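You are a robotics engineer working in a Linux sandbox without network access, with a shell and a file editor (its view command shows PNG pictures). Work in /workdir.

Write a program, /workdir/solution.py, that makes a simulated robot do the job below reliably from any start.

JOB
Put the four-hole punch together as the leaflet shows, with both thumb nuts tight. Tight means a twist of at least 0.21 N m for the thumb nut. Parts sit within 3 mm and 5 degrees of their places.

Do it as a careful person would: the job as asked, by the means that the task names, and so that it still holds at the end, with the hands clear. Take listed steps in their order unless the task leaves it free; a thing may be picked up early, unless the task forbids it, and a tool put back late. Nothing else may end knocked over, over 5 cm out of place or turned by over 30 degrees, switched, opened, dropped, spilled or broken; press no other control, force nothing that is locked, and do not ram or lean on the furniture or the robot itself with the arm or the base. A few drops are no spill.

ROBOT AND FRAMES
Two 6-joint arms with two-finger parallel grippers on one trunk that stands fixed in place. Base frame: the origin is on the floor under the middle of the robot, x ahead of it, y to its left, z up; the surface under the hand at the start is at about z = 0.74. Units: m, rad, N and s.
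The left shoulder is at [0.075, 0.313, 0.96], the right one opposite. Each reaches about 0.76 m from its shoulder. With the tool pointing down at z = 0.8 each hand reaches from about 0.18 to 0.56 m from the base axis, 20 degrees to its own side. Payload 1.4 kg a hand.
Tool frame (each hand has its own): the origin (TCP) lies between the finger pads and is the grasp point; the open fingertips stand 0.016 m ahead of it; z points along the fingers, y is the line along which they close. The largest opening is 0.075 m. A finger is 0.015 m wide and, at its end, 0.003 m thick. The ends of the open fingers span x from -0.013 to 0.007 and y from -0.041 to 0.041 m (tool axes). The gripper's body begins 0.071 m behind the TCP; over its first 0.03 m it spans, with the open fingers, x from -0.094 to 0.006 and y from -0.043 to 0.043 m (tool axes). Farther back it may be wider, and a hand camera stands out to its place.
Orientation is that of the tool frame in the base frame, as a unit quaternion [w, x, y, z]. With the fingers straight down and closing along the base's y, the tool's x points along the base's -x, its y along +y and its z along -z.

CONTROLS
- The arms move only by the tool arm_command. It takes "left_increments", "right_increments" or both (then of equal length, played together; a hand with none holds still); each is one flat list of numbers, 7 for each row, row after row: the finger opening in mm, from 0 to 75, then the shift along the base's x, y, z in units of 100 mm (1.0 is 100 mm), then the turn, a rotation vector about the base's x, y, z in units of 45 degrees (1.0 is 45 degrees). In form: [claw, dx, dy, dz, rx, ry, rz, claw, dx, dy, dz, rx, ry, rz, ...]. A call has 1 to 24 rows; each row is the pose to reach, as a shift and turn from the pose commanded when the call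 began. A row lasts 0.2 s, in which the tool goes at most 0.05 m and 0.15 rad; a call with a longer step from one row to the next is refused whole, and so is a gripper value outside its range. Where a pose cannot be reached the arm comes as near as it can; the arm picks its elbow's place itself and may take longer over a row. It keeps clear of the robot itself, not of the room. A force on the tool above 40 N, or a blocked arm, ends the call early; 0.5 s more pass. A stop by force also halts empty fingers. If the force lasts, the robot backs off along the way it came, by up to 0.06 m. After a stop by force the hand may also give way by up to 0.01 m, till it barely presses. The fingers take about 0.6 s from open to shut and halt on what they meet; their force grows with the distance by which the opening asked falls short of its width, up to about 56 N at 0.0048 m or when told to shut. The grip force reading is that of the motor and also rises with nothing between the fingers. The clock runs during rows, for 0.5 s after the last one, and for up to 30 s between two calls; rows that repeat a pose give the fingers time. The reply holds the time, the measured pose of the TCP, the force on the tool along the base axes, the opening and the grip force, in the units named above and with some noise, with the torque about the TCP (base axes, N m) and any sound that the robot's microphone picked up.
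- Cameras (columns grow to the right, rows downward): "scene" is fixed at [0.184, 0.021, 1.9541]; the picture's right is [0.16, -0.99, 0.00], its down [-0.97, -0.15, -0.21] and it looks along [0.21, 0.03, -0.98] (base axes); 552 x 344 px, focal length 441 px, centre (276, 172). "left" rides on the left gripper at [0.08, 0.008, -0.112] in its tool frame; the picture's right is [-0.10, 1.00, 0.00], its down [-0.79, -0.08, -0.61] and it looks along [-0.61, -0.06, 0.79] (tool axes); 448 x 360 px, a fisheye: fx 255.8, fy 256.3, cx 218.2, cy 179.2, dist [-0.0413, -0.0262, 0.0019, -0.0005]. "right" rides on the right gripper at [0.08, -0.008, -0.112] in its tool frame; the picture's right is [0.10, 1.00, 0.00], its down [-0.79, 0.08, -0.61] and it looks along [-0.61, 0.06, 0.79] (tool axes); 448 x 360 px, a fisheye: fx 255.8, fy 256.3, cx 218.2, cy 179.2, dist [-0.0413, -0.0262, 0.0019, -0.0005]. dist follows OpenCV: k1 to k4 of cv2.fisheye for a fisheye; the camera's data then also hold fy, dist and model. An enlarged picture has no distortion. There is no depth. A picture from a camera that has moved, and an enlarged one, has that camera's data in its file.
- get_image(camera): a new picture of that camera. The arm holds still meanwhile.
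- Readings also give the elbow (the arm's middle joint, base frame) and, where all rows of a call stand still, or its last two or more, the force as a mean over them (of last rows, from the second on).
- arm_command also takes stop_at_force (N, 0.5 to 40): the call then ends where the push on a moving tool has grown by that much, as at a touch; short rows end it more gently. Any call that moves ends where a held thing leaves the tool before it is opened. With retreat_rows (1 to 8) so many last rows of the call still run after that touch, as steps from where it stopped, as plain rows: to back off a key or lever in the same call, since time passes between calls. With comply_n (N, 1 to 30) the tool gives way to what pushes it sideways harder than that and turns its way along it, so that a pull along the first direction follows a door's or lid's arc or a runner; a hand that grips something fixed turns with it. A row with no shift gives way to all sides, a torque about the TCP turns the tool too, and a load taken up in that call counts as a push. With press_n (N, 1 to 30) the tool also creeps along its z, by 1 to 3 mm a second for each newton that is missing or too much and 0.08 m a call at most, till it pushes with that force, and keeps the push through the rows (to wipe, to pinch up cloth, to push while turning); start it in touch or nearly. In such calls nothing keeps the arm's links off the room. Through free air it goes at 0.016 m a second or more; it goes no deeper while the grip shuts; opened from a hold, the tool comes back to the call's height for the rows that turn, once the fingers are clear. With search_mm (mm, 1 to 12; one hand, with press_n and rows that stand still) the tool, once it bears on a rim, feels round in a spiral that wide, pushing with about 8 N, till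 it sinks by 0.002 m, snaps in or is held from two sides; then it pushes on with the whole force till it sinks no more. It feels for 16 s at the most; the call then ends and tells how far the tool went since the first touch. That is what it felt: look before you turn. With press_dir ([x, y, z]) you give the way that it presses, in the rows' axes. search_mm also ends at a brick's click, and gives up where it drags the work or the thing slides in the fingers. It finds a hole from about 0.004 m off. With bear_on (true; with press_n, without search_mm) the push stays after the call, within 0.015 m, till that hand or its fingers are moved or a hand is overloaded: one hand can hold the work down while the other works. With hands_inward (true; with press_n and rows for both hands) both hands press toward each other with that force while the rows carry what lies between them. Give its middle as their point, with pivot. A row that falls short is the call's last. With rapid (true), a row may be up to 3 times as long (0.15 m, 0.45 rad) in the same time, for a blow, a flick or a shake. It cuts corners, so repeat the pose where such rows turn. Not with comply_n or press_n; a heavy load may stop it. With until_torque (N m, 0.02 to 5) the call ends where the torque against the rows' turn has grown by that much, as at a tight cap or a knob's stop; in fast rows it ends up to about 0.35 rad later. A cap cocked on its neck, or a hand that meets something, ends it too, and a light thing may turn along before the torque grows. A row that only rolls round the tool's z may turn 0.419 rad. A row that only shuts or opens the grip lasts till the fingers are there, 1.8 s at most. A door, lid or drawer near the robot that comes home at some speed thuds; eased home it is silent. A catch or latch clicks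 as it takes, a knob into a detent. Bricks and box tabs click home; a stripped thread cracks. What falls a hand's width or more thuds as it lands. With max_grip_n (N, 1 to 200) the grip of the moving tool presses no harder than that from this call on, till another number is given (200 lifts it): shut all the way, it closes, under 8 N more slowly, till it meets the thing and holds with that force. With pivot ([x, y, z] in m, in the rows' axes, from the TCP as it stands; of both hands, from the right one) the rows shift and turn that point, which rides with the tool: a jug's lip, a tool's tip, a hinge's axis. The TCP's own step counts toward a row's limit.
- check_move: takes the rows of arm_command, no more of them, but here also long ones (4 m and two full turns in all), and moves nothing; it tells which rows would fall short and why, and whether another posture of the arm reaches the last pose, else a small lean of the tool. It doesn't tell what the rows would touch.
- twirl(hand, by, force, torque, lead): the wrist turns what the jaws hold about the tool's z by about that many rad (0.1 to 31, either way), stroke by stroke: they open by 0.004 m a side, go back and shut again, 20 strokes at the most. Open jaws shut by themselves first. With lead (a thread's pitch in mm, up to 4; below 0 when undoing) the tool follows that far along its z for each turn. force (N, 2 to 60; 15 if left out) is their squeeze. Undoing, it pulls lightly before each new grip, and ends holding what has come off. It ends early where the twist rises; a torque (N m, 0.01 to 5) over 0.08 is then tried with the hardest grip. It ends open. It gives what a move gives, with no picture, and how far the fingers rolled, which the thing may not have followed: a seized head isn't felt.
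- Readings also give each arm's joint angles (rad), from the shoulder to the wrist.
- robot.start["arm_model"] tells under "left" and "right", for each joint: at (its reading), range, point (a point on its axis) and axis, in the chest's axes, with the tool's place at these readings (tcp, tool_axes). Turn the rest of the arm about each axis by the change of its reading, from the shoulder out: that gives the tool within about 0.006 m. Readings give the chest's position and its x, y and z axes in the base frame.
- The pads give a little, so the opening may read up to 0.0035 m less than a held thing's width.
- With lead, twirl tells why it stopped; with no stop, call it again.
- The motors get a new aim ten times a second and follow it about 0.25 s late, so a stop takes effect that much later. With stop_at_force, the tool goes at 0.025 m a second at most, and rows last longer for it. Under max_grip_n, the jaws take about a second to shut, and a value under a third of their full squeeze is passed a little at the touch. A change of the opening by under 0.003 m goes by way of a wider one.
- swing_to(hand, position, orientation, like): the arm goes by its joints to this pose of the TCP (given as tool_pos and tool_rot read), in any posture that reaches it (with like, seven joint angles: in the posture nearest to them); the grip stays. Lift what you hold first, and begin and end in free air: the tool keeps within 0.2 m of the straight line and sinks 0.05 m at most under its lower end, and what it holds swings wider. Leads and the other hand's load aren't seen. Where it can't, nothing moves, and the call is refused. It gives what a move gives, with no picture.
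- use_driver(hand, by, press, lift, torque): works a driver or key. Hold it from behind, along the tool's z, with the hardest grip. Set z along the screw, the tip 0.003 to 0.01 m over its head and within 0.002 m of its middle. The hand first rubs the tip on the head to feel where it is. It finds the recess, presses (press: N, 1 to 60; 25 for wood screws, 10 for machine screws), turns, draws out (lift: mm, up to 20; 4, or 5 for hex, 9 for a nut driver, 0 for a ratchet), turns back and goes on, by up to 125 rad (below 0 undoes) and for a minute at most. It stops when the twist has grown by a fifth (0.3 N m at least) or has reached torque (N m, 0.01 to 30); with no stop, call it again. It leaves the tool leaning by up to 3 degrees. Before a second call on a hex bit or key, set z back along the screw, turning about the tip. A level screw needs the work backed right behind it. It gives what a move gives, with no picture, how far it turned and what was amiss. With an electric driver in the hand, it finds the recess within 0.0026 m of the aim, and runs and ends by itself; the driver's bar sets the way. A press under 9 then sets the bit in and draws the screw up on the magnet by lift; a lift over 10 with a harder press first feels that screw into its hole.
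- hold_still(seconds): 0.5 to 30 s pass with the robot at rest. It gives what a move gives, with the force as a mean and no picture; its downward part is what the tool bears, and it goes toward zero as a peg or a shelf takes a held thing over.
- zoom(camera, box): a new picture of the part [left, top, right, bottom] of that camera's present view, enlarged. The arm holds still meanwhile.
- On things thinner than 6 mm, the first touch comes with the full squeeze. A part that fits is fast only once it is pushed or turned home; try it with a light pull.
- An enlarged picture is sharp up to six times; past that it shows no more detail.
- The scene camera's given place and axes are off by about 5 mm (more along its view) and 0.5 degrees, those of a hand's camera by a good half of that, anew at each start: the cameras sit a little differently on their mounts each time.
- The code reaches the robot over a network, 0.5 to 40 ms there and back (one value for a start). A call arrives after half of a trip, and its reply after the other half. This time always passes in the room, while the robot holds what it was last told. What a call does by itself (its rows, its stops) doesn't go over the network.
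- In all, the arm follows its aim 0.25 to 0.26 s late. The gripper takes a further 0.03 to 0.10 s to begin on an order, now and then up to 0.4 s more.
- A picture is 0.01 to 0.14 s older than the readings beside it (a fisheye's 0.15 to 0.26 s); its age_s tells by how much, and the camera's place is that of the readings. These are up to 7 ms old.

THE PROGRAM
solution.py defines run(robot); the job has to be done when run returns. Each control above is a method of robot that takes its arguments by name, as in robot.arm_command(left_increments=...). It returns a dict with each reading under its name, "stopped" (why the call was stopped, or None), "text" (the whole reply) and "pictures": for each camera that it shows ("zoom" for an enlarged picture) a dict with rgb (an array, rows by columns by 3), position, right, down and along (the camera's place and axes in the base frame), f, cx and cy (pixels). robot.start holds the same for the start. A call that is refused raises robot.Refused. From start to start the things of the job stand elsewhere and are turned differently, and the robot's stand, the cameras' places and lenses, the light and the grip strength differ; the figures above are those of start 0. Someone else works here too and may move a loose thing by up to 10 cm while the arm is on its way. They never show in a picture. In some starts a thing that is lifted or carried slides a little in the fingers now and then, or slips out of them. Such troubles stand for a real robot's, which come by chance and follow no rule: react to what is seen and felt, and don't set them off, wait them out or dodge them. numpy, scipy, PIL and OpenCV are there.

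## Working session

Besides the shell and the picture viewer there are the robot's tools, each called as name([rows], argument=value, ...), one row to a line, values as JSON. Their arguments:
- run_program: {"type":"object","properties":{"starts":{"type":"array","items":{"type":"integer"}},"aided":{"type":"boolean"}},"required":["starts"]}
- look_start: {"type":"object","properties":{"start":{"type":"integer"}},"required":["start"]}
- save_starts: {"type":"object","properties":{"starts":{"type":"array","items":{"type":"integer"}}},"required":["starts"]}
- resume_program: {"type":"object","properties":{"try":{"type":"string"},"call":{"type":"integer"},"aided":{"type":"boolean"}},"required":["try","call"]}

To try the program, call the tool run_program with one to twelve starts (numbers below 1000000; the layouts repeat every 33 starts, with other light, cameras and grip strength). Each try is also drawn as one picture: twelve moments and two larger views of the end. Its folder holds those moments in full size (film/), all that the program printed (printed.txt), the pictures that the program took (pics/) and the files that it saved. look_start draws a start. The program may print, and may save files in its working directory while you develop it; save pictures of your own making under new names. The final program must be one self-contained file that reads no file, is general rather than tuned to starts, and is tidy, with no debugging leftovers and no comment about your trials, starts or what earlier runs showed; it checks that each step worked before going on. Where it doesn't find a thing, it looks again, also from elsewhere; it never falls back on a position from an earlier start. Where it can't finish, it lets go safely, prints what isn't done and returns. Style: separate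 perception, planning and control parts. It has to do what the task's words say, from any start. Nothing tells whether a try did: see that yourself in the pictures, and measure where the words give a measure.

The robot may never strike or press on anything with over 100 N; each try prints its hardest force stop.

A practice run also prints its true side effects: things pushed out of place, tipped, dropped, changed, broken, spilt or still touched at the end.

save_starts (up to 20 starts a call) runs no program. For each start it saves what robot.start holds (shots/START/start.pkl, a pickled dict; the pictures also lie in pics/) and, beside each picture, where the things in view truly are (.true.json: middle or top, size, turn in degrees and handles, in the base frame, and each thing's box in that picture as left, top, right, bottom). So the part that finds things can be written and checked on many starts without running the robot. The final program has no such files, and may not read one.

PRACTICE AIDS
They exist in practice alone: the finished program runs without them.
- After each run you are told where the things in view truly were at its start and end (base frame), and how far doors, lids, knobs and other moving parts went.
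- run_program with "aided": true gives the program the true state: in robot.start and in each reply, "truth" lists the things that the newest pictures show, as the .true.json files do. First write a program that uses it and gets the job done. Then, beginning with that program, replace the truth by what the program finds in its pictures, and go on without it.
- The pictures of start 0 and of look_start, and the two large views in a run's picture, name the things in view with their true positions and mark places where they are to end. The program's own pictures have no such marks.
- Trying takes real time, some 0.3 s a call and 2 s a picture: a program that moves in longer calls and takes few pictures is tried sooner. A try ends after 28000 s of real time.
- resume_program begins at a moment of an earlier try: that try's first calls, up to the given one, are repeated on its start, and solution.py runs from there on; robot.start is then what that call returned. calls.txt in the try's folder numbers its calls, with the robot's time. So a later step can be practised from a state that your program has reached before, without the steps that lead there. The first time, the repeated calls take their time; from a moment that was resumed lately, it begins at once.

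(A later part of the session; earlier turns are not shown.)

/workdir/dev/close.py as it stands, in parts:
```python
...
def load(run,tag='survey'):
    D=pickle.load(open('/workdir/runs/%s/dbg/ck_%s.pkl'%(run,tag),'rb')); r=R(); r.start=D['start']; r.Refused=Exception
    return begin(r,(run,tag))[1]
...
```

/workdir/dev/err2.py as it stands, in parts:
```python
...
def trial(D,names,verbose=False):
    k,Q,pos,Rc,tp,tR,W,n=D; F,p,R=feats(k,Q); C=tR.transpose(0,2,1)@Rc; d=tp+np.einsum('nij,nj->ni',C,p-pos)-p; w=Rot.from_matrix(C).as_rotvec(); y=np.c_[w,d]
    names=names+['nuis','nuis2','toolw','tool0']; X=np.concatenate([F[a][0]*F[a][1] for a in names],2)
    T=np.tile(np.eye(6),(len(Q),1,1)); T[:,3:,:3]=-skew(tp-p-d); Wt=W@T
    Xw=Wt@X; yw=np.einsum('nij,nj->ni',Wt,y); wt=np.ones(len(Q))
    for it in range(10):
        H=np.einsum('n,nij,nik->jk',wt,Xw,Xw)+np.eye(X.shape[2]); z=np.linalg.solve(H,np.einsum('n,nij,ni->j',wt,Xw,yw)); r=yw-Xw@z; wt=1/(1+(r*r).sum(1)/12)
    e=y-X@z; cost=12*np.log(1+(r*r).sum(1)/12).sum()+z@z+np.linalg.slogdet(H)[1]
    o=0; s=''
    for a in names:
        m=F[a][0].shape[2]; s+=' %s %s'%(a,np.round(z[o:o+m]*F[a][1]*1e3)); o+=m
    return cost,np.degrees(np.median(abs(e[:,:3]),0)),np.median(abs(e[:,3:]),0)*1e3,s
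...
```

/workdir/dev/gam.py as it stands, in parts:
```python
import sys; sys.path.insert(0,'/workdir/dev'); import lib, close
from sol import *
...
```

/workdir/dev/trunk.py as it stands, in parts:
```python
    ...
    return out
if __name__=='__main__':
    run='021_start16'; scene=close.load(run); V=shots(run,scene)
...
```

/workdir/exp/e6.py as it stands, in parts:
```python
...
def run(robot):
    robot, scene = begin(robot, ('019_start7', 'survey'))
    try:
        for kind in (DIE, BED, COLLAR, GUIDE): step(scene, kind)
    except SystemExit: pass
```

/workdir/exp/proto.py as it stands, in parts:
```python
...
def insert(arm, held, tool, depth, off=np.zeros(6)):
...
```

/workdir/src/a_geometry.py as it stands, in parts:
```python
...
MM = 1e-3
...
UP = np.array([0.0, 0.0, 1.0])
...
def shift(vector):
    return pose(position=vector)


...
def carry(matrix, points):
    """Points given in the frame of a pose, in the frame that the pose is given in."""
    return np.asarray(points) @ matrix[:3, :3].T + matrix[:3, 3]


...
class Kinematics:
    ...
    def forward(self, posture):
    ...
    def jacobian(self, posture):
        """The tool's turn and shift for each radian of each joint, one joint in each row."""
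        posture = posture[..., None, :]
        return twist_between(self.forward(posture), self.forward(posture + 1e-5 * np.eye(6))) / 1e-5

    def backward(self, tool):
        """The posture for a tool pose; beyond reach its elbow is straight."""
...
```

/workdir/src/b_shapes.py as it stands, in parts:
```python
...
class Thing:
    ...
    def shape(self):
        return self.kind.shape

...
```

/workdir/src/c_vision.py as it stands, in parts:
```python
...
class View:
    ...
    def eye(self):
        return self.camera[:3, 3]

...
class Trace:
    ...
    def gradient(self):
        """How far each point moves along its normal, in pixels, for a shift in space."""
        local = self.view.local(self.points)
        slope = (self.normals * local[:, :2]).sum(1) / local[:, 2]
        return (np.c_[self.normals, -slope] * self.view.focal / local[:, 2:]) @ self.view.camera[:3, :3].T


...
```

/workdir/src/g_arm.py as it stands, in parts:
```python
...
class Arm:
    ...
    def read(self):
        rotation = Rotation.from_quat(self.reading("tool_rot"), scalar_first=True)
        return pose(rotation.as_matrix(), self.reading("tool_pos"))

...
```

```bash
cd /workdir; ls runs/025_start7/dbg/*.jpg | tail -13 | tr '\n' ' '; python3 - <<'EOF'
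import glob,cv2,numpy as np
fs=sorted(glob.glob('/workdir/runs/025_start7/dbg/*.jpg'))[16:]
T=[]
for f in fs:
    im=cv2.imread(f)
    for k in range(0,im.shape[1],448): T.append(im[:448,k:k+448])
while len(T)%4: T.append(T[0]*0)
cv2.imwrite('/tmp/w/a.png',np.vstack([np.hstack(T[i:i+4]) for i in range(0,len(T),4)]))
EOF
```

```text
runs/025_start7/dbg/0015_ref.jpg runs/025_start7/dbg/0016_done.jpg runs/025_start7/dbg/0017_pre.jpg runs/025_start7/dbg/0018_held.jpg runs/025_start7/dbg/0019_ref.jpg runs/025_start7/dbg/0020_done.jpg runs/025_start7/dbg/0021_pre.jpg runs/025_start7/dbg/0022_held.jpg runs/025_start7/dbg/0023_ref.jpg runs/025_start7/dbg/0024_done.jpg runs/025_start7/dbg/0025_pre.jpg runs/025_start7/dbg/0026_held.jpg runs/025_start7/dbg/0027_ref.jpg 
```

View /tmp/w/a.png

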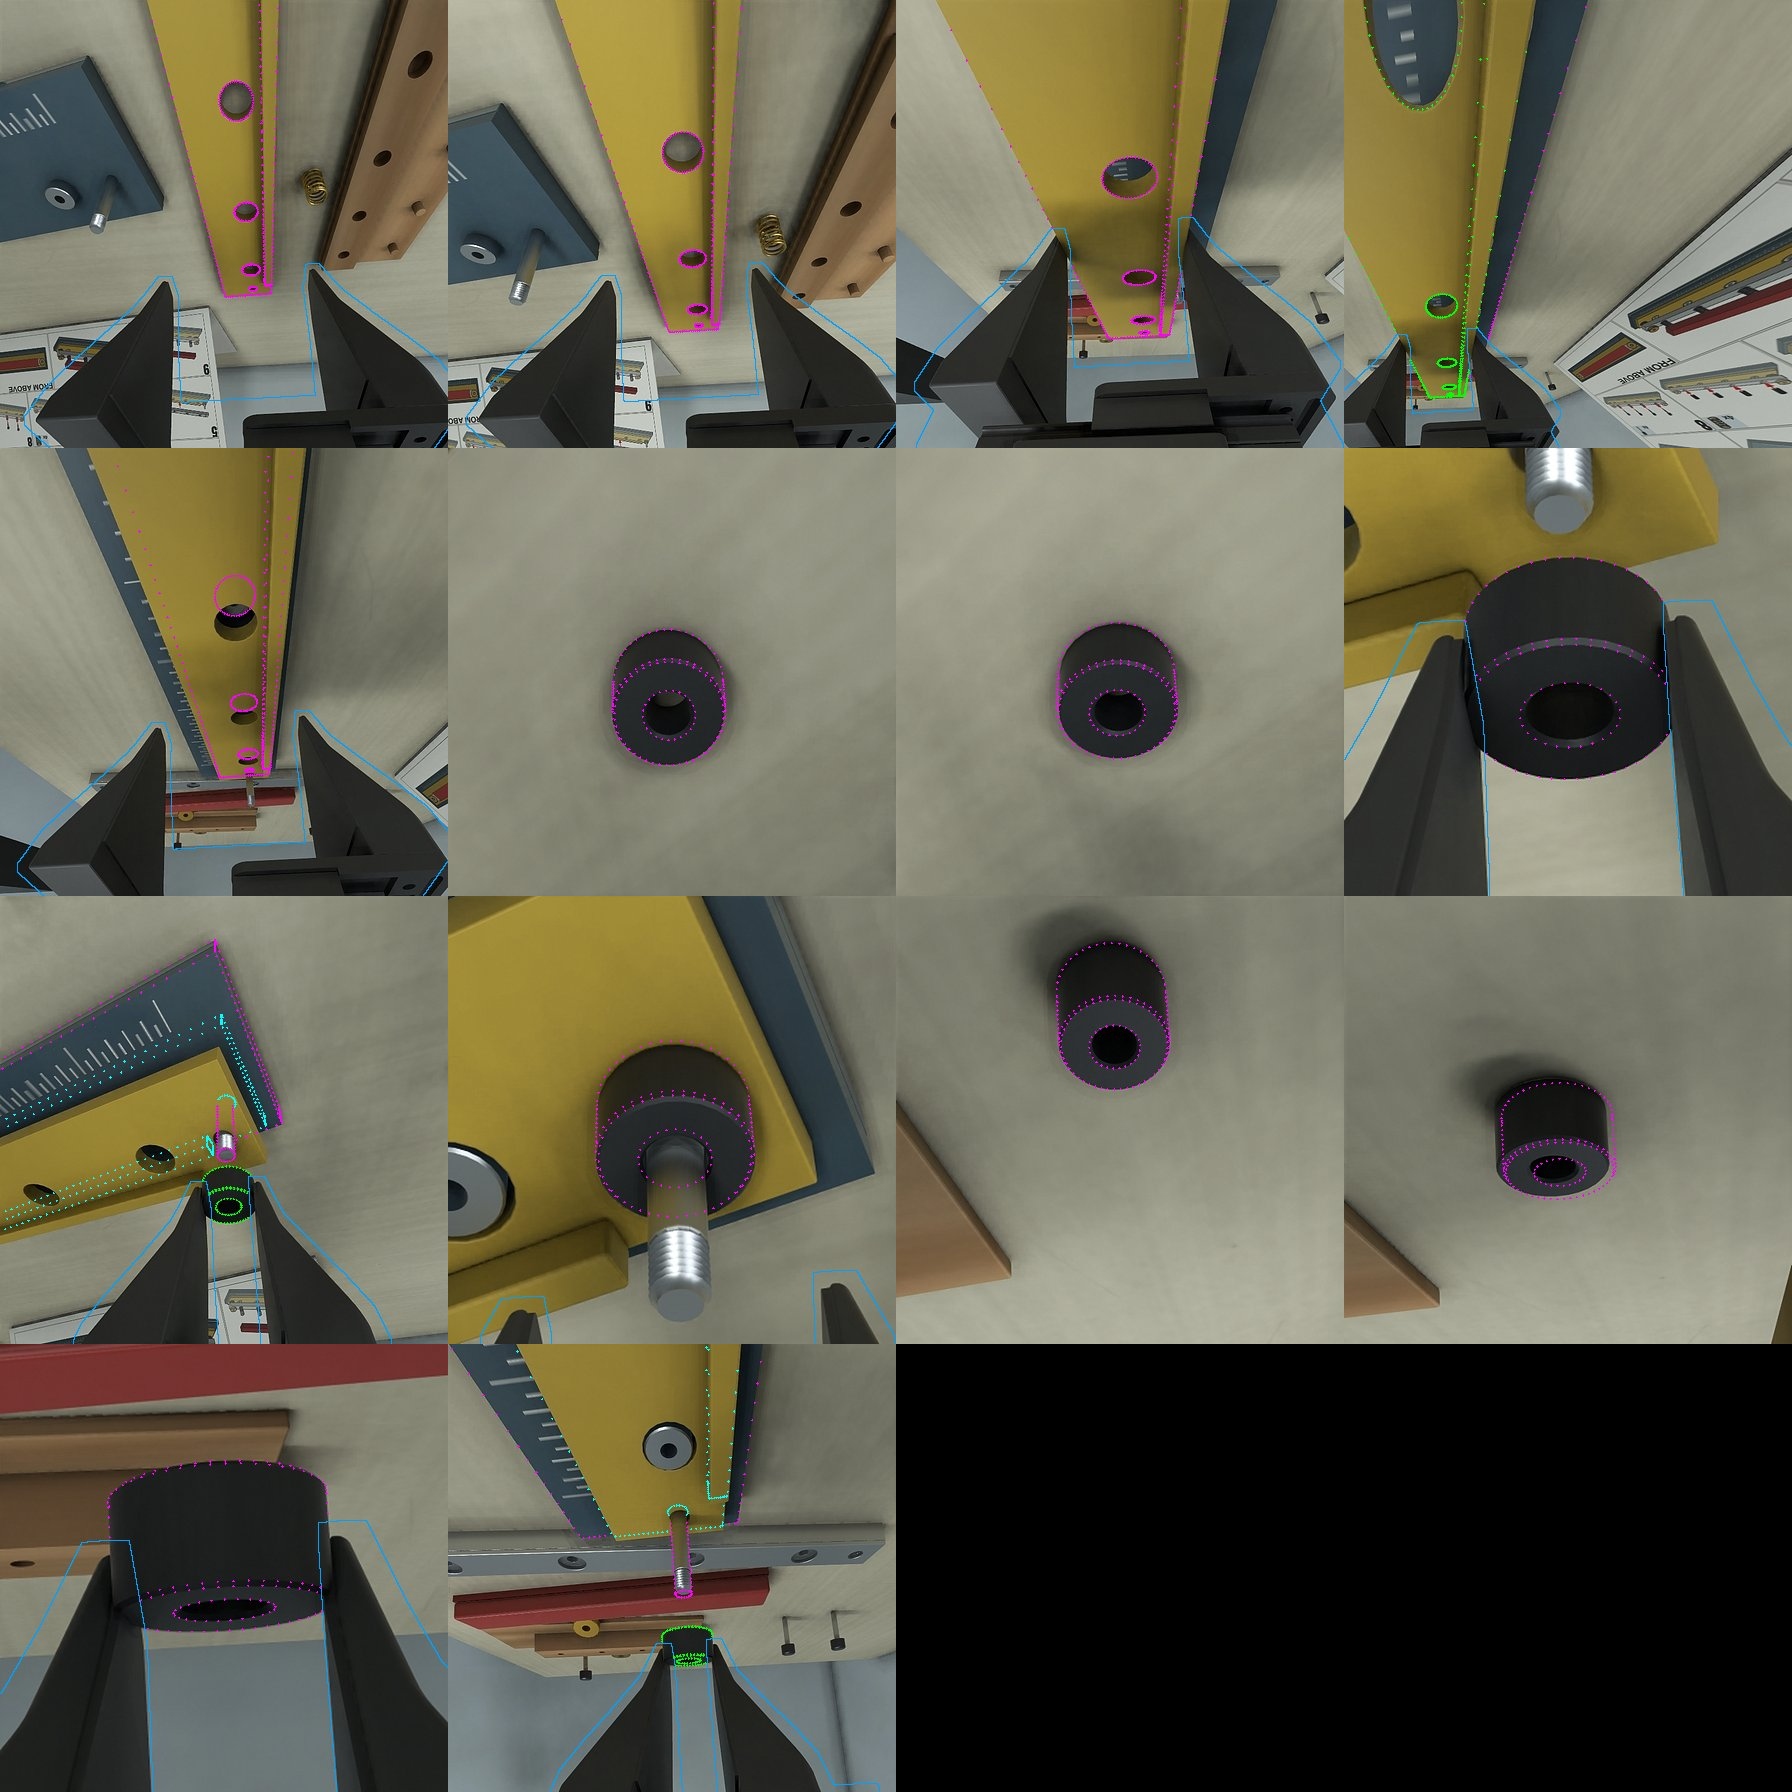

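```bash
cd /workdir; cat > dev/feelsim.py <<'EOF'
import sys; sys.path.insert(0,'/workdir/dev'); import lib, close
from sol import *
scene=close.load('019_start7'); KIN=scene.arms[0].kinematics
K=np.array([80,80,80,10,10,10.]); D=np.array([5,5,5,1.5,1.5,1.5]); TF=np.array([.45,.55,.55,.09,.09,.06])
POST=np.radians([[-28.5,41.8,81.5,12.8,2.5,3.1],[-25,29.9,107.2,-9.3,22.7,29.6],[-42.3,52.9,64.8,3.7,4.7,4.1],[-38.3,62.6,44.8,17.4,-29,-37.1],[-14,35,88,35,1,1],[0,8,122,28,0,0],[20,62,34,50,0,0]])
def pts(q):
    a,l,e,w=q[:4]; o=np.array([np.cos(a),np.sin(a),0]); d=lambda t:np.sin(t)*o+np.cos(t)*UP
    E=KIN.shoulder+KIN.offset*o+KIN.upper*d(l); W=E+KIN.fore*d(l+e); T=KIN.forward(q)
    return np.array([E-.4*KIN.upper*d(l),W-.5*KIN.fore*d(l+e),carry(T,[0,0,-.17]),carry(T,[-.02,0,-.1]),T[:3,3]-.018*UP])
def model(q):
    Jp=np.array([(pts(q+1e-5*e)-pts(q))/1e-5 for e in np.eye(6)]).transpose(1,2,0)
    return sum(m*J.T@J for m,J in zip((1.4,1.1,.7,.8),Jp))+np.diag([.03,.03,.03,.004,.004,.004]),Jp[4]
MOD=[model(q) for q in POST]
def simulate(pattern,offs,cap=1.1e-3,clear=.3e-3,seed=0,mus=(.2,.35,.6),trace=False):
    rng=np.random.default_rng(seed); cases=[(p,o,mu) for p in range(len(POST)) for o in range(len(offs)) for mu in mus]; N=len(cases)
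    P=np.array([c[0] for c in cases]); H=offs[[c[1] for c in cases]]; mu=np.array([c[2] for c in cases]); z0=rng.normal(0,1.2e-3,N)
    A=np.array([pattern(q) for q in POST])[P]; Mi=np.array([np.linalg.inv(m[0]) for m in MOD])[P]; J=np.array([m[1] for m in MOD])[P]
    tf=TF*rng.uniform(.7,1.3,(N,6)); q=A[:,0].copy(); v=np.zeros((N,6)); bj=np.zeros((N,6)); bt=np.zeros((N,3)); dt=1e-3; R=A.shape[1]; out=[]; inside=np.zeros(N,bool)
    for i in range(int((R*.2+.5)/dt)):
        t=min(np.floor(i*dt*10)/2,R-1); k=int(min(t,R-2)); qa=A[:,k]+(t-k)*(A[:,k+1]-A[:,k])
        x=np.einsum('nij,nj->ni',J,q); xv=np.einsum('nij,nj->ni',J,v); r=x[:,:2]-H; rho=np.linalg.norm(r,axis=1)+1e-9; u=r/rho[:,None]; z=x[:,2]-z0
        d=np.stack([-z,((rho-cap)-z)/np.sqrt(2),rho-clear],1); w=d.argmin(1); pen=np.maximum(d.min(1),0)
        n=np.where(w[:,None]==0,UP,np.where(w[:,None]==1,np.c_[-u,np.ones(N)]/np.sqrt(2),np.c_[-u,np.zeros(N)]))
        vn=(xv*n).sum(1); fn=np.maximum(4e4*pen-60*vn,0)*(pen>0)
        bt=bt+xv*dt*2e4; bt-=n*(bt*n).sum(1)[:,None]; bt*=np.minimum(1,mu*fn/(np.linalg.norm(bt,axis=1)+1e-9))[:,None]
        bj=np.clip(bj+v*dt*K*40,-tf,tf)
        v+=dt*np.einsum('nij,nj->ni',Mi,K*(qa-q)-D*v-bj+np.einsum('nij,ni->nj',J,fn[:,None]*n-bt)); q+=dt*v
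        if trace and i%20==0: out.append(np.c_[x,fn])
    ok=(rho<cap)&(z<-(cap-clear)-.3e-3)
    return ok.reshape(len(POST),len(offs),len(mus)),np.array(out)
def joint_rows(q,xyz,force,lead=0,mu=0,rock=None):
    T=KIN.forward(q); Q=KIN.backward(shift(xyz)@T)-q; Jt=KIN.jacobian(q)[:,3:]
    vel=np.gradient(Q,axis=0); vx=np.gradient(xyz,axis=0)*[1,1,0]
    F=force[:,None]*(-UP+mu*vx/(np.linalg.norm(vx,axis=1,keepdims=True)+2e-4))
    return Q+F@Jt.T/K+lead*np.clip(vel/5e-4,-1,1)+(0 if rock is None else rock[:,None]*np.array([0.6,0.7,-0.8,1.0,0.8,0.8]))
def spiral(radius=7,force=2,wave=.8,period=7.3,wp=3,rows=24,lead=0,mu=0,power=1,rock=0):
    def f(q):
        k=np.arange(rows); size=np.minimum(((k+1)/(rows-3))**power,(rows-1-k)/3); a=k*2*np.pi/period
        xyz=np.c_[radius*MM*size*np.cos(a),radius*MM*size*np.sin(a),0*a]; F=force*np.minimum(1,(k+1)/2)*(1+wave*np.cos(k*2*np.pi/wp)*(k<rows-2))
        pre=np.c_[np.zeros((3,2)),[6e-3,2e-3,-2e-3]]
        return joint_rows(q,np.vstack([pre,xyz]),np.r_[0,0,0,F],lead*np.r_[0,0,0,k<rows-1][:,None],mu,np.r_[0,0,0,rock*(-1.)**k*(k<rows-2)])
    return f
RAD=np.array([1,2,3,4,5]); OFFS=np.array([[r*np.cos(a),r*np.sin(a)] for r in RAD for a in np.arange(8)*np.pi/4+r])*MM
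def report(name,pat,**kw):
    ok,_=simulate(pat,OFFS,**kw); o=ok.reshape(len(POST),len(RAD),8,-1)
    print('%-60s'%name,'r',(o.mean((0,2,3))*100).round(0),'post',(o[:,:4].mean((1,2,3))*100).round(0),'mu',(o[:,:4].mean((0,1,2))*100).round(0),flush=True)
if __name__=='__main__':
    for a in open(sys.argv[1]).read().strip().split('\n'): report(a,eval(a))
EOF
cat > /tmp/w/p1.txt <<'EOF'
spiral()
spiral(5,3,0)
spiral(5,3,.8)
spiral(7,2,0)
spiral(10,2,.8)
spiral(5,2,0,lead=.007,mu=.35)
EOF
cat > /tmp/w/p2.txt <<'EOF'
spiral(9,2,.8,rows=48)
spiral(9,2,.8,rows=48,power=.5)
spiral(6,2,0,lead=.007,mu=.35,rows=48)
spiral(6,2,.8,lead=.007,mu=.35,rows=48)
EOF
export OMP_NUM_THREADS=1; time (python3 dev/feelsim.py /tmp/w/p1.txt & python3 dev/feelsim.py /tmp/w/p2.txt; wait)
```

```text
spiral()                                                     r [78. 54. 37. 27. 10.] post [50. 36. 53. 56. 56. 30. 60.] mu [49. 53. 45.]
spiral(9,2,.8,rows=48)                                       r [70. 55. 46. 45. 30.] post [55. 29. 52. 65. 72. 40. 66.] mu [45. 58. 58.]
spiral(5,3,0)                                                r [71. 24.  8.  1.  1.] post [21. 30. 29. 35. 22. 22. 25.] mu [39. 22. 17.]
spiral(5,3,.8)                                               r [86. 40. 12.  2.  1.] post [30. 36. 42. 44. 33. 29. 32.] mu [46. 35. 25.]
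spiral(9,2,.8,rows=48,power=.5)                              r [64. 51. 54. 53. 33.] post [57. 30. 49. 65. 75. 35. 76.] mu [42. 62. 62.]
spiral(7,2,0)                                                r [82. 52. 39. 29. 12.] post [45. 45. 61. 60. 55. 24. 64.] mu [64. 54. 34.]
spiral(10,2,.8)                                              r [60. 30. 29. 25. 16.] post [43. 12. 32. 41. 47. 25. 51.] mu [31. 37. 40.]
spiral(6,2,0,lead=.007,mu=.35,rows=48)                       r [83. 74. 65. 57. 43.] post [70. 50. 80. 88. 73. 42. 86.] mu [71. 80. 58.]
spiral(5,2,0,lead=.007,mu=.35)                               r [78. 68. 58. 47. 29.] post [62. 54. 72. 74. 68. 38. 72.] mu [68. 74. 46.]
spiral(6,2,.8,lead=.007,mu=.35,rows=48)                      r [73. 63. 60. 57. 42.] post [57. 39. 69. 76. 68. 43. 92.] mu [54. 70. 67.]
real	1m0.234s
user	1m50.017s
sys	0m0.527s
```

```bash
cd /workdir && ls && wc -l src/*.py exp/*.py dev/*.py && cat build.py
```

```text
build.py
dev
exp
pics
runs
shots
solution.py
src
start0
   190 src/a_geometry.py
   265 src/b_shapes.py
   307 src/c_vision.py
   159 src/d_calib.py
   379 src/e_scene.py
   246 src/f_plan.py
   190 src/g_arm.py
    65 src/h_scene.py
     3 exp/e1.py
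    48 exp/e2.py
    17 exp/e3.py
    17 exp/e4.py
    52 exp/e5.py
    94 exp/e6.py
    10 exp/lag.py
    89 exp/proto.py
    17 exp/survey.py
    73 dev/boot.py
    47 dev/boot2.py
    59 dev/cal1.py
    49 dev/cal2.py
    57 dev/cal3.py
    52 dev/cal4.py
    13 dev/cal5.py
    11 dev/calv.py
    16 dev/close.py
    57 dev/dbg.py
    16 dev/err1.py
    30 dev/err2.py
    24 dev/err3.py
    48 dev/feelsim.py
    17 dev/fing.py
    75 dev/fit0.py
    23 dev/gam.py
    32 dev/kin.py
    10 dev/lib.py
    33 dev/meas.py
    14 dev/meas2.py
    19 dev/miss.py
    20 dev/mos.py
    43 dev/pfit.py
    20 dev/plan.py
    20 dev/plot.py
    35 dev/shapefit.py
    15 dev/sheet.py
    24 dev/small.py
    51 dev/surv.py
    16 dev/trunk.py
     7 dev/truth.py
    30 dev/vis0.py
  3204 total
import glob,re,sys
dbg='final' not in sys.argv
files=[a for a in sys.argv[1:] if a.endswith('.py')]
src=sorted(glob.glob('/workdir/src/[a-y]_*.py'))+(files or ['/workdir/src/z_run.py'])
out=[]
for f in src:
    L=[l for l in open(f).read().rstrip('\n').split('\n') if not re.match(r'from [a-z]_\w+ import',l) and (dbg or not l.endswith('#DBG'))]
    out.append('\n'.join(L).strip('\n'))
    if dbg and len(out)==1: out.append(open('/workdir/dev/dbg.py').read())
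s='\n\n\n'.join(out)+'\n'
open('/workdir/solution.py','w').write(s); compile(s,'solution.py','exec'); print(len(s.split('\n')),'lines')
```

```bash
cd /workdir && cat src/a_geometry.py src/b_shapes.py
```

```text
"""Assemble the four-hole punch as its leaflet shows.

The program has five parts: geometry (poses, the arms' kinematics and the shapes
of all things), perception, planning, control, and the job itself.  Poses are
4 x 4 matrices in the base frame; lengths are in metres.
"""
import copy
import itertools
from dataclasses import dataclass, field
from functools import cache, cached_property

import cv2
import numpy as np
from scipy import ndimage
from scipy.spatial.transform import Rotation

# =============================================================================
# Geometry
# =============================================================================

MM = 1e-3
TABLE = 0.74
UP = np.array([0.0, 0.0, 1.0])
FINGERS_DOWN = np.diag([-1.0, 1.0, -1.0])


def turn(vector):
    """Rotation matrices of rotation vectors."""
    vector = np.asarray(vector, float)
    matrices = Rotation.from_rotvec(vector.reshape(-1, 3)).as_matrix()
    return matrices.reshape(vector.shape[:-1] + (3, 3))


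def turn_vector(matrix):
    """Rotation vectors of rotation matrices."""
    vectors = Rotation.from_matrix(matrix[..., :3, :3].reshape(-1, 3, 3)).as_rotvec()
    return vectors.reshape(matrix.shape[:-2] + (3,))


def about(axis, angle):
    """Rotation matrices about the x (0), y (1) or z (2) axis."""
    angle = np.asarray(angle, float)
    i, j = (axis + 1) % 3, (axis + 2) % 3
    matrix = np.zeros(angle.shape + (3, 3))
    matrix[..., axis, axis] = 1
    matrix[..., i, i] = matrix[..., j, j] = np.cos(angle)
    matrix[..., j, i] = np.sin(angle)
    matrix[..., i, j] = -np.sin(angle)
    return matrix


def pose(rotation=np.eye(3), position=(0, 0, 0)):
    rotation, position = np.asarray(rotation), np.asarray(position)
    matrix = np.zeros(np.broadcast_shapes(rotation.shape[:-2], position.shape[:-1]) + (4, 4))
    matrix[..., :3, :3], matrix[..., :3, 3], matrix[..., 3, 3] = rotation, position, 1
    return matrix


def shift(vector):
    return pose(position=vector)


def rotate(rotation, vector):
    return (rotation[..., :3, :3] @ np.asarray(vector, float)[..., None])[..., 0]


def inverse(matrix):
    back = np.swapaxes(matrix[..., :3, :3], -1, -2)
    return pose(back, -rotate(back, matrix[..., :3, 3]))


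def carry(matrix, points):
    """Points given in the frame of a pose, in the frame that the pose is given in."""
    return np.asarray(points) @ matrix[:3, :3].T + matrix[:3, 3]


def twisted(matrix, twist):
    """The pose turned about its own origin by twist[:3] and shifted by twist[3:]."""
    return pose(turn(twist[..., :3]) @ matrix[..., :3, :3], matrix[..., :3, 3] + twist[..., 3:])


def twist_between(start, end):
    rotation = end[..., :3, :3] @ np.swapaxes(start[..., :3, :3], -1, -2)
    return np.concatenate([turn_vector(rotation), end[..., :3, 3] - start[..., :3, 3]], -1)


def raised(matrix, height):
    return shift(np.multiply.outer(height, UP)) @ matrix


def on_table(x, y, yaw):
    return pose(about(2, yaw), np.stack(np.broadcast_arrays(x, y, TABLE), -1))


def yaw_of(matrix):
    return np.arctan2(matrix[..., 1, 0], matrix[..., 0, 0])


def tool_rotation(yaw, pitch):
    """Fingers down and closing level; with a pitch their tips point toward the yaw."""
    return about(2, yaw) @ about(1, -np.asarray(pitch, float)) @ FINGERS_DOWN


def unit(vector):
    return vector / (np.linalg.norm(vector, axis=-1, keepdims=True) + 1e-12)


def rotation_onto(start, end):
    """The least rotation that takes one unit vector to another."""
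    axis = np.cross(start, end)
    sine = np.linalg.norm(axis, axis=-1, keepdims=True)
    axis = np.where(sine > 1e-9, unit(axis), [1.0, 0.0, 0.0])
    return turn(axis * np.arctan2(sine, np.sum(start * end, -1, keepdims=True)))


def angle_between(a, b):
    return np.arccos(np.clip(np.sum(unit(a) * unit(b), -1), -1, 1))


def wrap(angle):
    return (angle + np.pi) % (2 * np.pi) - np.pi


def grid(*axes):
    """All combinations of the values, one in each row."""
    return np.stack(np.meshgrid(*axes, indexing="ij"), -1).reshape(-1, len(axes))


class Kinematics:
    """Closed-form kinematics of one arm.

    A posture is (azimuth, shoulder, elbow, wrist pitch, wrist swing, roll), the
    same for both arms, with the elbow at zero when it is straight.
    """

    JOINTS = [0, 1, 3, 4, 5, 6]

    def __init__(self, model, chest):
        at, limits, points, axes = (np.array(model[key], float)[self.JOINTS]
                                    for key in ("at", "range", "point", "axis"))
        tool_axes = np.array(model["tool_axes"], float).T
        outward = unit(np.cross(axes[1], UP))
        links = np.diff(points, axis=0) @ np.array([outward, UP]).T
        self.shoulder = np.r_[points[0, :2], points[1, 2]] + chest
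        self.offset = links[0, 0]
        self.upper, self.fore = np.linalg.norm(links[1:3], axis=1)
        self.bend = at[1] + at[2] - np.arctan2(*links[2])
        pitch = at[1:4].sum()
        self.drop = links[3] @ [np.sin(pitch), np.cos(pitch)]
        wrist = points[3] + self.drop * (np.sin(pitch) * outward + np.cos(pitch) * UP)
        self.tool = tool_axes.T @ (np.array(model["tcp"]) - wrist)
        self.signs = np.sign([axes[0, 2], 1, 1, 1, axes[4] @ outward, -axes[5] @ tool_axes[:, 2]])
        self.zeros = np.array([0, 0, self.bend, 0, np.pi / 2, 0])
        self.low, self.high = np.sort((limits.T - self.zeros) * self.signs, axis=0)

    def readings(self, posture):
        """The seven joint angles as the robot counts them."""
        return np.insert(posture * self.signs + self.zeros, 2, 0.0)

    def forward(self, posture):
        azimuth, lean, elbow, wrist, swing, roll = np.moveaxis(posture, -1, 0)
        pitch = lean + elbow + self.bend + wrist
        links = ((self.upper, lean), (self.fore, lean + elbow), (self.drop, pitch))
        out = self.offset + sum(length * np.sin(angle) for length, angle in links)
        up = sum(length * np.cos(angle) for length, angle in links)
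        rotation = (about(2, azimuth) @ about(1, pitch - np.pi) @ about(0, swing)
                    @ about(2, roll) @ FINGERS_DOWN)
        centre = self.shoulder + np.stack([out * np.cos(azimuth), out * np.sin(azimuth), up], -1)
        return pose(rotation, centre + rotation @ self.tool)

    def jacobian(self, posture):
        """The tool's turn and shift for each radian of each joint, one joint in each row."""
        posture = posture[..., None, :]
        return twist_between(self.forward(posture), self.forward(posture + 1e-5 * np.eye(6))) / 1e-5

    def backward(self, tool):
        """The posture for a tool pose; beyond reach its elbow is straight."""
        x, y, z = np.moveaxis(tool[..., :3, 3] - tool[..., :3, :3] @ self.tool - self.shoulder, -1, 0)
        azimuth = np.arctan2(y, x)
        hand = about(2, -azimuth) @ tool[..., :3, :3] @ FINGERS_DOWN
        pitch = np.pi + np.arctan2(hand[..., 0, 2], hand[..., 2, 2])
        swing = np.arcsin(np.clip(-hand[..., 1, 2], -1, 1))
        roll = np.arctan2(hand[..., 1, 0], hand[..., 1, 1])
        out = np.hypot(x, y) - self.offset - self.drop * np.sin(pitch)
        up = z - self.drop * np.cos(pitch)
        cosine = (out ** 2 + up ** 2 - self.upper ** 2 - self.fore ** 2) / (2 * self.upper * self.fore)
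        elbow = np.arccos(np.clip(cosine, -1, 1))
        lean = np.arctan2(out, up) - np.arctan2(self.fore * np.sin(elbow),
                                                self.upper + self.fore * np.cos(elbow))
        return np.stack([azimuth, lean, elbow, pitch - lean - elbow - self.bend, swing, roll], -1)
from a_geometry import *  #DBG


class Shape:
    """A solid made of boxes and upright cylinders, with the rims of its holes and other lines.

    Boxes are (x0, x1, y0, y1, z0, z1), cylinders (x, y, z0, z1, radius), rims (x, y, z, radius),
    lines pairs of points and bevels (lower, upper) for each cylinder, all in millimetres.
    """

    def __init__(self, boxes=(), cylinders=(), rims=(), lines=(), bevels=0):
        self.boxes = np.reshape(boxes, (-1, 3, 2)) * MM
        self.cylinders = np.reshape(cylinders, (-1, 5)) * MM
        self.bevels = np.broadcast_to(bevels, (len(self.cylinders), 2)) * MM
        self.rims = np.reshape(rims, (-1, 4)) * MM
        self.lines = np.reshape(lines, (-1, 2, 3)) * MM

    @staticmethod
    def _line(start, end):
        count = int(3 * np.sqrt(np.linalg.norm(end - start) / MM)) + 1
        points = start + np.outer((np.arange(count) + 0.5) / count, np.subtract(end, start))
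        return points, np.tile(np.subtract(end, start) / count, (count, 1))

    @staticmethod
    def _circle(x, y, z, radius):
        count = int(np.clip(radius / MM * 5, 20, 48))
        angle = np.arange(count) * 2 * np.pi / count
        spoke = radius * np.c_[np.cos(angle), np.sin(angle), 0 * angle]
        return [x, y, z] + spoke, np.cross(UP, spoke) * 2 * np.pi / count

    @cached_property
    def _fixed_edges(self):
        edges = [self._circle(*rim) for rim in self.rims] + [self._line(*line) for line in self.lines]
        for (x, y, bottom, top, radius), (lower, upper) in zip(self.cylinders, self.bevels):
            circles = {(bottom, radius - lower), (bottom + lower, radius), (top - upper, radius), (top, radius - upper)}
            edges += [self._circle(x, y, *circle) for circle in circles]
        for box in self.boxes:
            for a, b in itertools.combinations(grid(*box), 2):
                if np.count_nonzero(a != b) == 1:
                    edges.append(self._line(a, b))
        return edges

    def edges(self, eye):
        """Points on the edges seen from the eye, and the step along the edge at each."""
        edges = list(self._fixed_edges)
        for (x, y, bottom, top, radius), (lower, upper) in zip(self.cylinders, self.bevels):
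            bearing = np.arctan2(eye[1] - y, eye[0] - x)
            spread = np.arccos(min(1, radius / np.hypot(eye[0] - x, eye[1] - y)))
            for angle in (bearing - spread, bearing + spread):
                side = np.array([x + radius * np.cos(angle), y + radius * np.sin(angle), 0])
                edges.append(self._line(side + (bottom + lower) * UP, side + (top - upper) * UP))
        points, steps = (np.vstack(part) for part in zip(*edges))
        seen = ~self.hides(points, eye)
        return points[seen], steps[seen]

    def hides(self, points, eye, margin=-0.15 * MM):
        """Which points lie behind the solid, grown by the margin, as seen from the eye."""
        ray = eye - points
        ray = np.where(np.abs(ray) < 1e-9, 1e-9, ray)
        hidden = np.zeros(len(points), bool)
        for box in self.boxes:
            a, b = (box[:, 0] - margin - points) / ray, (box[:, 1] + margin - points) / ray
            enter, leave = np.minimum(a, b).max(1), np.maximum(a, b).min(1)
            hidden |= (leave > np.maximum(enter, 0)) & (enter < 1)
        square = ray[:, 0] ** 2 + ray[:, 1] ** 2
        for x, y, bottom, top, radius in self.cylinders:
            dx, dy = points[:, 0] - x, points[:, 1] - y
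            middle = -(dx * ray[:, 0] + dy * ray[:, 1]) / square
            reach = middle ** 2 - (dx ** 2 + dy ** 2 - (radius + margin) ** 2) / square
            half = np.sqrt(np.maximum(reach, 0))
            a, b = (bottom - margin - points[:, 2]) / ray[:, 2], (top + margin - points[:, 2]) / ray[:, 2]
            enter = np.maximum(middle - half, np.minimum(a, b))
            leave = np.minimum(middle + half, np.maximum(a, b))
            hidden |= (reach > 0) & (leave > np.maximum(enter, 0)) & (enter < 1)
        return hidden

    @cached_property
    def pieces(self):
        """The corner points of each convex piece; tall boxes come in slices."""
        pieces = []
        for x, y, (bottom, top) in self.boxes:
            levels = np.linspace(bottom, top, 2 + int((top - bottom) / (25 * MM)))
            pieces += [grid(x, y, pair) for pair in zip(levels, levels[1:])]
        return pieces + [np.vstack([self._circle(x, y, z, radius)[0] for z in (bottom, top)])
                         for x, y, bottom, top, radius in self.cylinders]

    @cached_property
    def corners(self):
        return np.vstack(self.pieces)

    @cached_property
    def skin(self):
        """Points all over the surface, a good centimetre apart."""
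        points = []
        for box in self.boxes:
            block = grid(*[np.linspace(low, high, 2 + int((high - low) / (13 * MM))) for low, high in box])
            points.append(block[np.isclose(block[..., None], box).any((1, 2))])
        for x, y, bottom, top, radius in self.cylinders:
            points += [self._circle(x, y, z, radius)[0][::3]
                       for z in np.linspace(bottom, top, 2 + int((top - bottom) / (13 * MM)))]
        return np.vstack(points)

    @cached_property
    def bounds(self):
        return grid(*zip(self.corners.min(0), self.corners.max(0)))

    @cached_property
    def middle(self):
        return self.bounds.mean(0)

    @cached_property
    def height(self):
        return self.corners[:, 2].max()


# What a pixel can show.
HIDDEN, BARE, BLUE, YELLOW, RED, WOOD, STEEL, BLACK = range(8)


@dataclass(frozen=True, eq=False)
class Kind:
    """A sort of thing: its shape, the materials it may show, and how it is held.

    The fingers close on the width, with their tips at the grip height above its lower face.
    """

    name: str
    shape: Shape
    materials: tuple
    count: int = 1
    width: float = 0.0
    grip: float = 0.0
    reversible: bool = False

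    @property
    def small(self):
        return not len(self.shape.boxes)


# The frame of a bar lies under the middle of its row of holes, with x along the row.
HOLES = (-120, -40, 40, 120)
STUDS = (-158, 158)
BASE = Kind("base", Shape([(-180, 180, -58, 32, 0, 16)], [(x, 0, 16, 65, 3.95) for x in STUDS],
                          [(x, 0, 16, 5.3) for x in HOLES]), (BLUE, STEEL, BLACK), 1, 90 * MM)
BED = Kind("paper bed", Shape([(-172, 172, -36, 22, 0, 10), (-140, 140, 14.3, 22, 10, 18.5)], (),
                              [(x, 0, 10, 9.85) for x in HOLES] + [(x, 0, 10, 4.8) for x in STUDS]),
           (YELLOW, WOOD), 1, 58 * MM, 2.5 * MM)
GUIDE = Kind("guide bar", Shape([(-172, 172, -13, 13, 0, 16)], (),
                                [(x, 0, 16, 9) for x in HOLES] + [(x, 0, 13, 3.3) for x in HOLES]
                                + [(x, 0, 16, 4.8) for x in STUDS]),
             (STEEL, BLACK, BLUE), 1, 26 * MM, 3 * MM, True)
HANDLE = Kind("handle bar", Shape([(-138, 138, -15.5, 15.5, 0, 20)]), (RED, WOOD), 1, 31 * MM, 3 * MM, True)

# The frame of a small part lies in the middle of its lower face, with z along its axis.
DIE = Kind("die", Shape((), [(0, 0, 0, 7, 5), (0, 0, 7, 17, 9.1)], [(0, 0, 0, 3.15), (0, 0, 17, 3.15)],
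                        bevels=[(0.8, 0), (0.6, 0.6)]), (STEEL, BLACK), 4, 18 * MM, 9 * MM)
COLLAR = Kind("collar", Shape((), [(0, 0, 0, 12, 11)], [(0, 0, 0, 5.1), (0, 0, 12, 5.1)], bevels=0.4),
              (BLACK, STEEL), 2, 22 * MM, 3 * MM, True)
NUT = Kind("thumb nut", Shape((), [(0, 0, 0, 4, 8), (0, 0, 4, 13, 14)], [(0, 0, 0, 4.2), (0, 0, 13, 4.2)],
                              bevels=[(0, 0), (0, 0.6)]), (YELLOW, WOOD, BLACK), 2, 28 * MM, 4 * MM)
SPRING = Kind("spring", Shape((), [(0, 0, 0, 26, 7.4)], bevels=0.4), (YELLOW, WOOD, BLACK), 4, 15 * MM, 11 * MM, True)
PIN = Kind("pin", Shape((), [(0, 0, 0, 37, 3), (0, 0, 37, 49, 7.9)], bevels=[(0.9, 0), (0, 1.3)]),
           (BLACK, STEEL), 4, 16 * MM, 39 * MM)
BARS = (BASE, BED, GUIDE, HANDLE)
SMALL_PARTS = (DIE, COLLAR, NUT, SPRING, PIN)

# What else stands on the table.
SLOTS = (-50, 0, 50, 100)
PLATE = (-125, 125, -45, 45, 0, 5)
DIE_RACK = Kind("die rack", Shape([PLATE, (-75, 125, -41, -6.5, 5, 13)], [(x, 25, 5, 22, 3.5) for x in SLOTS],
                                  [(x, -24, 13, 5.3) for x in SLOTS]), (WOOD,))
PIN_RACK = Kind("pin rack", Shape([PLATE, (-75, 125, -17, 17, 5, 27)], (), [(x, 0, 27, 3.4) for x in SLOTS]),
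                (WOOD,))
LEAFLET = Kind("leaflet", Shape([(0, 3, -210, 210, 0, 297)], lines=(
    [((0, -200, z), (0, 200, z)) for z in (94, 186)] + [((0, y, 94), (0, y, 280)) for y in (-100.5, 0, 100.5)]
    + [((0, -194, z), (0, -60, z)) for z in (28, 62)] + [((0, y, 28), (0, y, 62)) for y in (-194, -60)])),
    (BLUE, YELLOW, RED, WOOD, STEEL, BLACK))
LEAFLET_LEAN = pose(about(1, 0.51))
TRUNK = Kind("robot", Shape([(-200, 167, -437, 437, 56, 122)], [(60, y, 122, 280, 55) for y in (-300, 300)]),
             (BLUE, STEEL, BLACK))


@dataclass(eq=False)
class Thing:
    """Something at a place; once it is seated it belongs to the punch."""

    kind: Kind
    place: np.ndarray
    seated: bool = False

    @property
    def shape(self):
        return self.kind.shape

    @property
    def middle(self):
        return carry(self.place, self.shape.middle)

    @property
    def bulk(self):
        """The middle of a bar, or of the thick piece of a small part."""
        return carry(self.place, self.shape.cylinders[-1, 2:4].mean() * UP) if self.kind.small else self.middle

    @property
    def bounds(self):
        return carry(self.place, self.shape.bounds)

    @property
    def corners(self):
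        return carry(self.place, self.shape.corners)

    @property
    def pieces(self):
        return [carry(self.place, piece) for piece in self.shape.pieces]

    @property
    def tilt(self):
        return angle_between(self.place[:3, 2], UP)

    def hides(self, points, eye, margin=0.8 * MM):
        back = inverse(self.place)
        return self.shape.hides(carry(back, points), carry(back, eye), margin)

    def contains(self, points, margin):
        return self.hides(points, points + 1e-6, margin)


class Gripper:
    """The hand's shape in the tool frame."""

    # Sections of a finger from its tip back: z, x of the far edge, x of the near edge, thickness.
    SECTIONS = np.array([(16, -7, 6, 2.8), (0, -19, 6.5, 5.5), (-10, -28, 7, 7.5), (-25, -45, 7, 14),
                         (-40, -70, 7, 21), (-50, -96, 7, 25), (-62, -96, 7, 26)]) * MM
    BODY = Shape([(-96, 7, -46, 46, -84, -60), (-92, -60, -16, 16, -115, -85), (-15, 85, -5, 5, -128, -117)],
                 [(-44, 0, -190, -85, 31)])
    CAMERA = Shape([(-14, 14, -14, 14, -24, 0)])

    @classmethod
    def finger_pieces(cls, opening):
        pieces = []
        for side in (-1, 1):
            rings = [grid([far, near], side * (opening / 2 + np.array([0, thickness])), [z])
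                     for z, far, near, thickness in cls.SECTIONS]
            pieces += [np.vstack(pair) for pair in zip(rings, rings[1:])]
        return pieces

    @classmethod
    def finger_skin(cls, opening):
        points = []
        for z in np.array([16, 13, 10, 6, 2, -3, -9, -16, -24, -32, -41, -50]) * MM:
            far, near, thickness = (np.interp(-z, -cls.SECTIONS[:, 0], cls.SECTIONS[:, i]) for i in (1, 2, 3))
            across = np.linspace(far, near, 4 + int((near - far) / (16 * MM)))
            points.append(grid(across, np.outer([-1, 1], [opening / 2, opening / 2 + thickness]).ravel(), [z]))
        return np.vstack(points)

    @classmethod
    def body_skin(cls, mount):
        return np.vstack([cls.BODY.skin, carry(mount, cls.CAMERA.skin)])

    @staticmethod
    def finger_outline(opening):
        """The edges of both fingers that stand out in the hand's camera."""
        corners = np.array([(-45, 0, -35), (-6.5, 0, 16), (5.5, 0, 16), (5.5, 2.5, 16), (6, 7, -10), (6.5, 15, -29)])
        chains = [(corners + [0, opening / MM / 2, 0]) * [1, side, 1] for side in (-1, 1)]
        return Shape(lines=[line for chain in chains for line in zip(chain, chain[1:])])
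```

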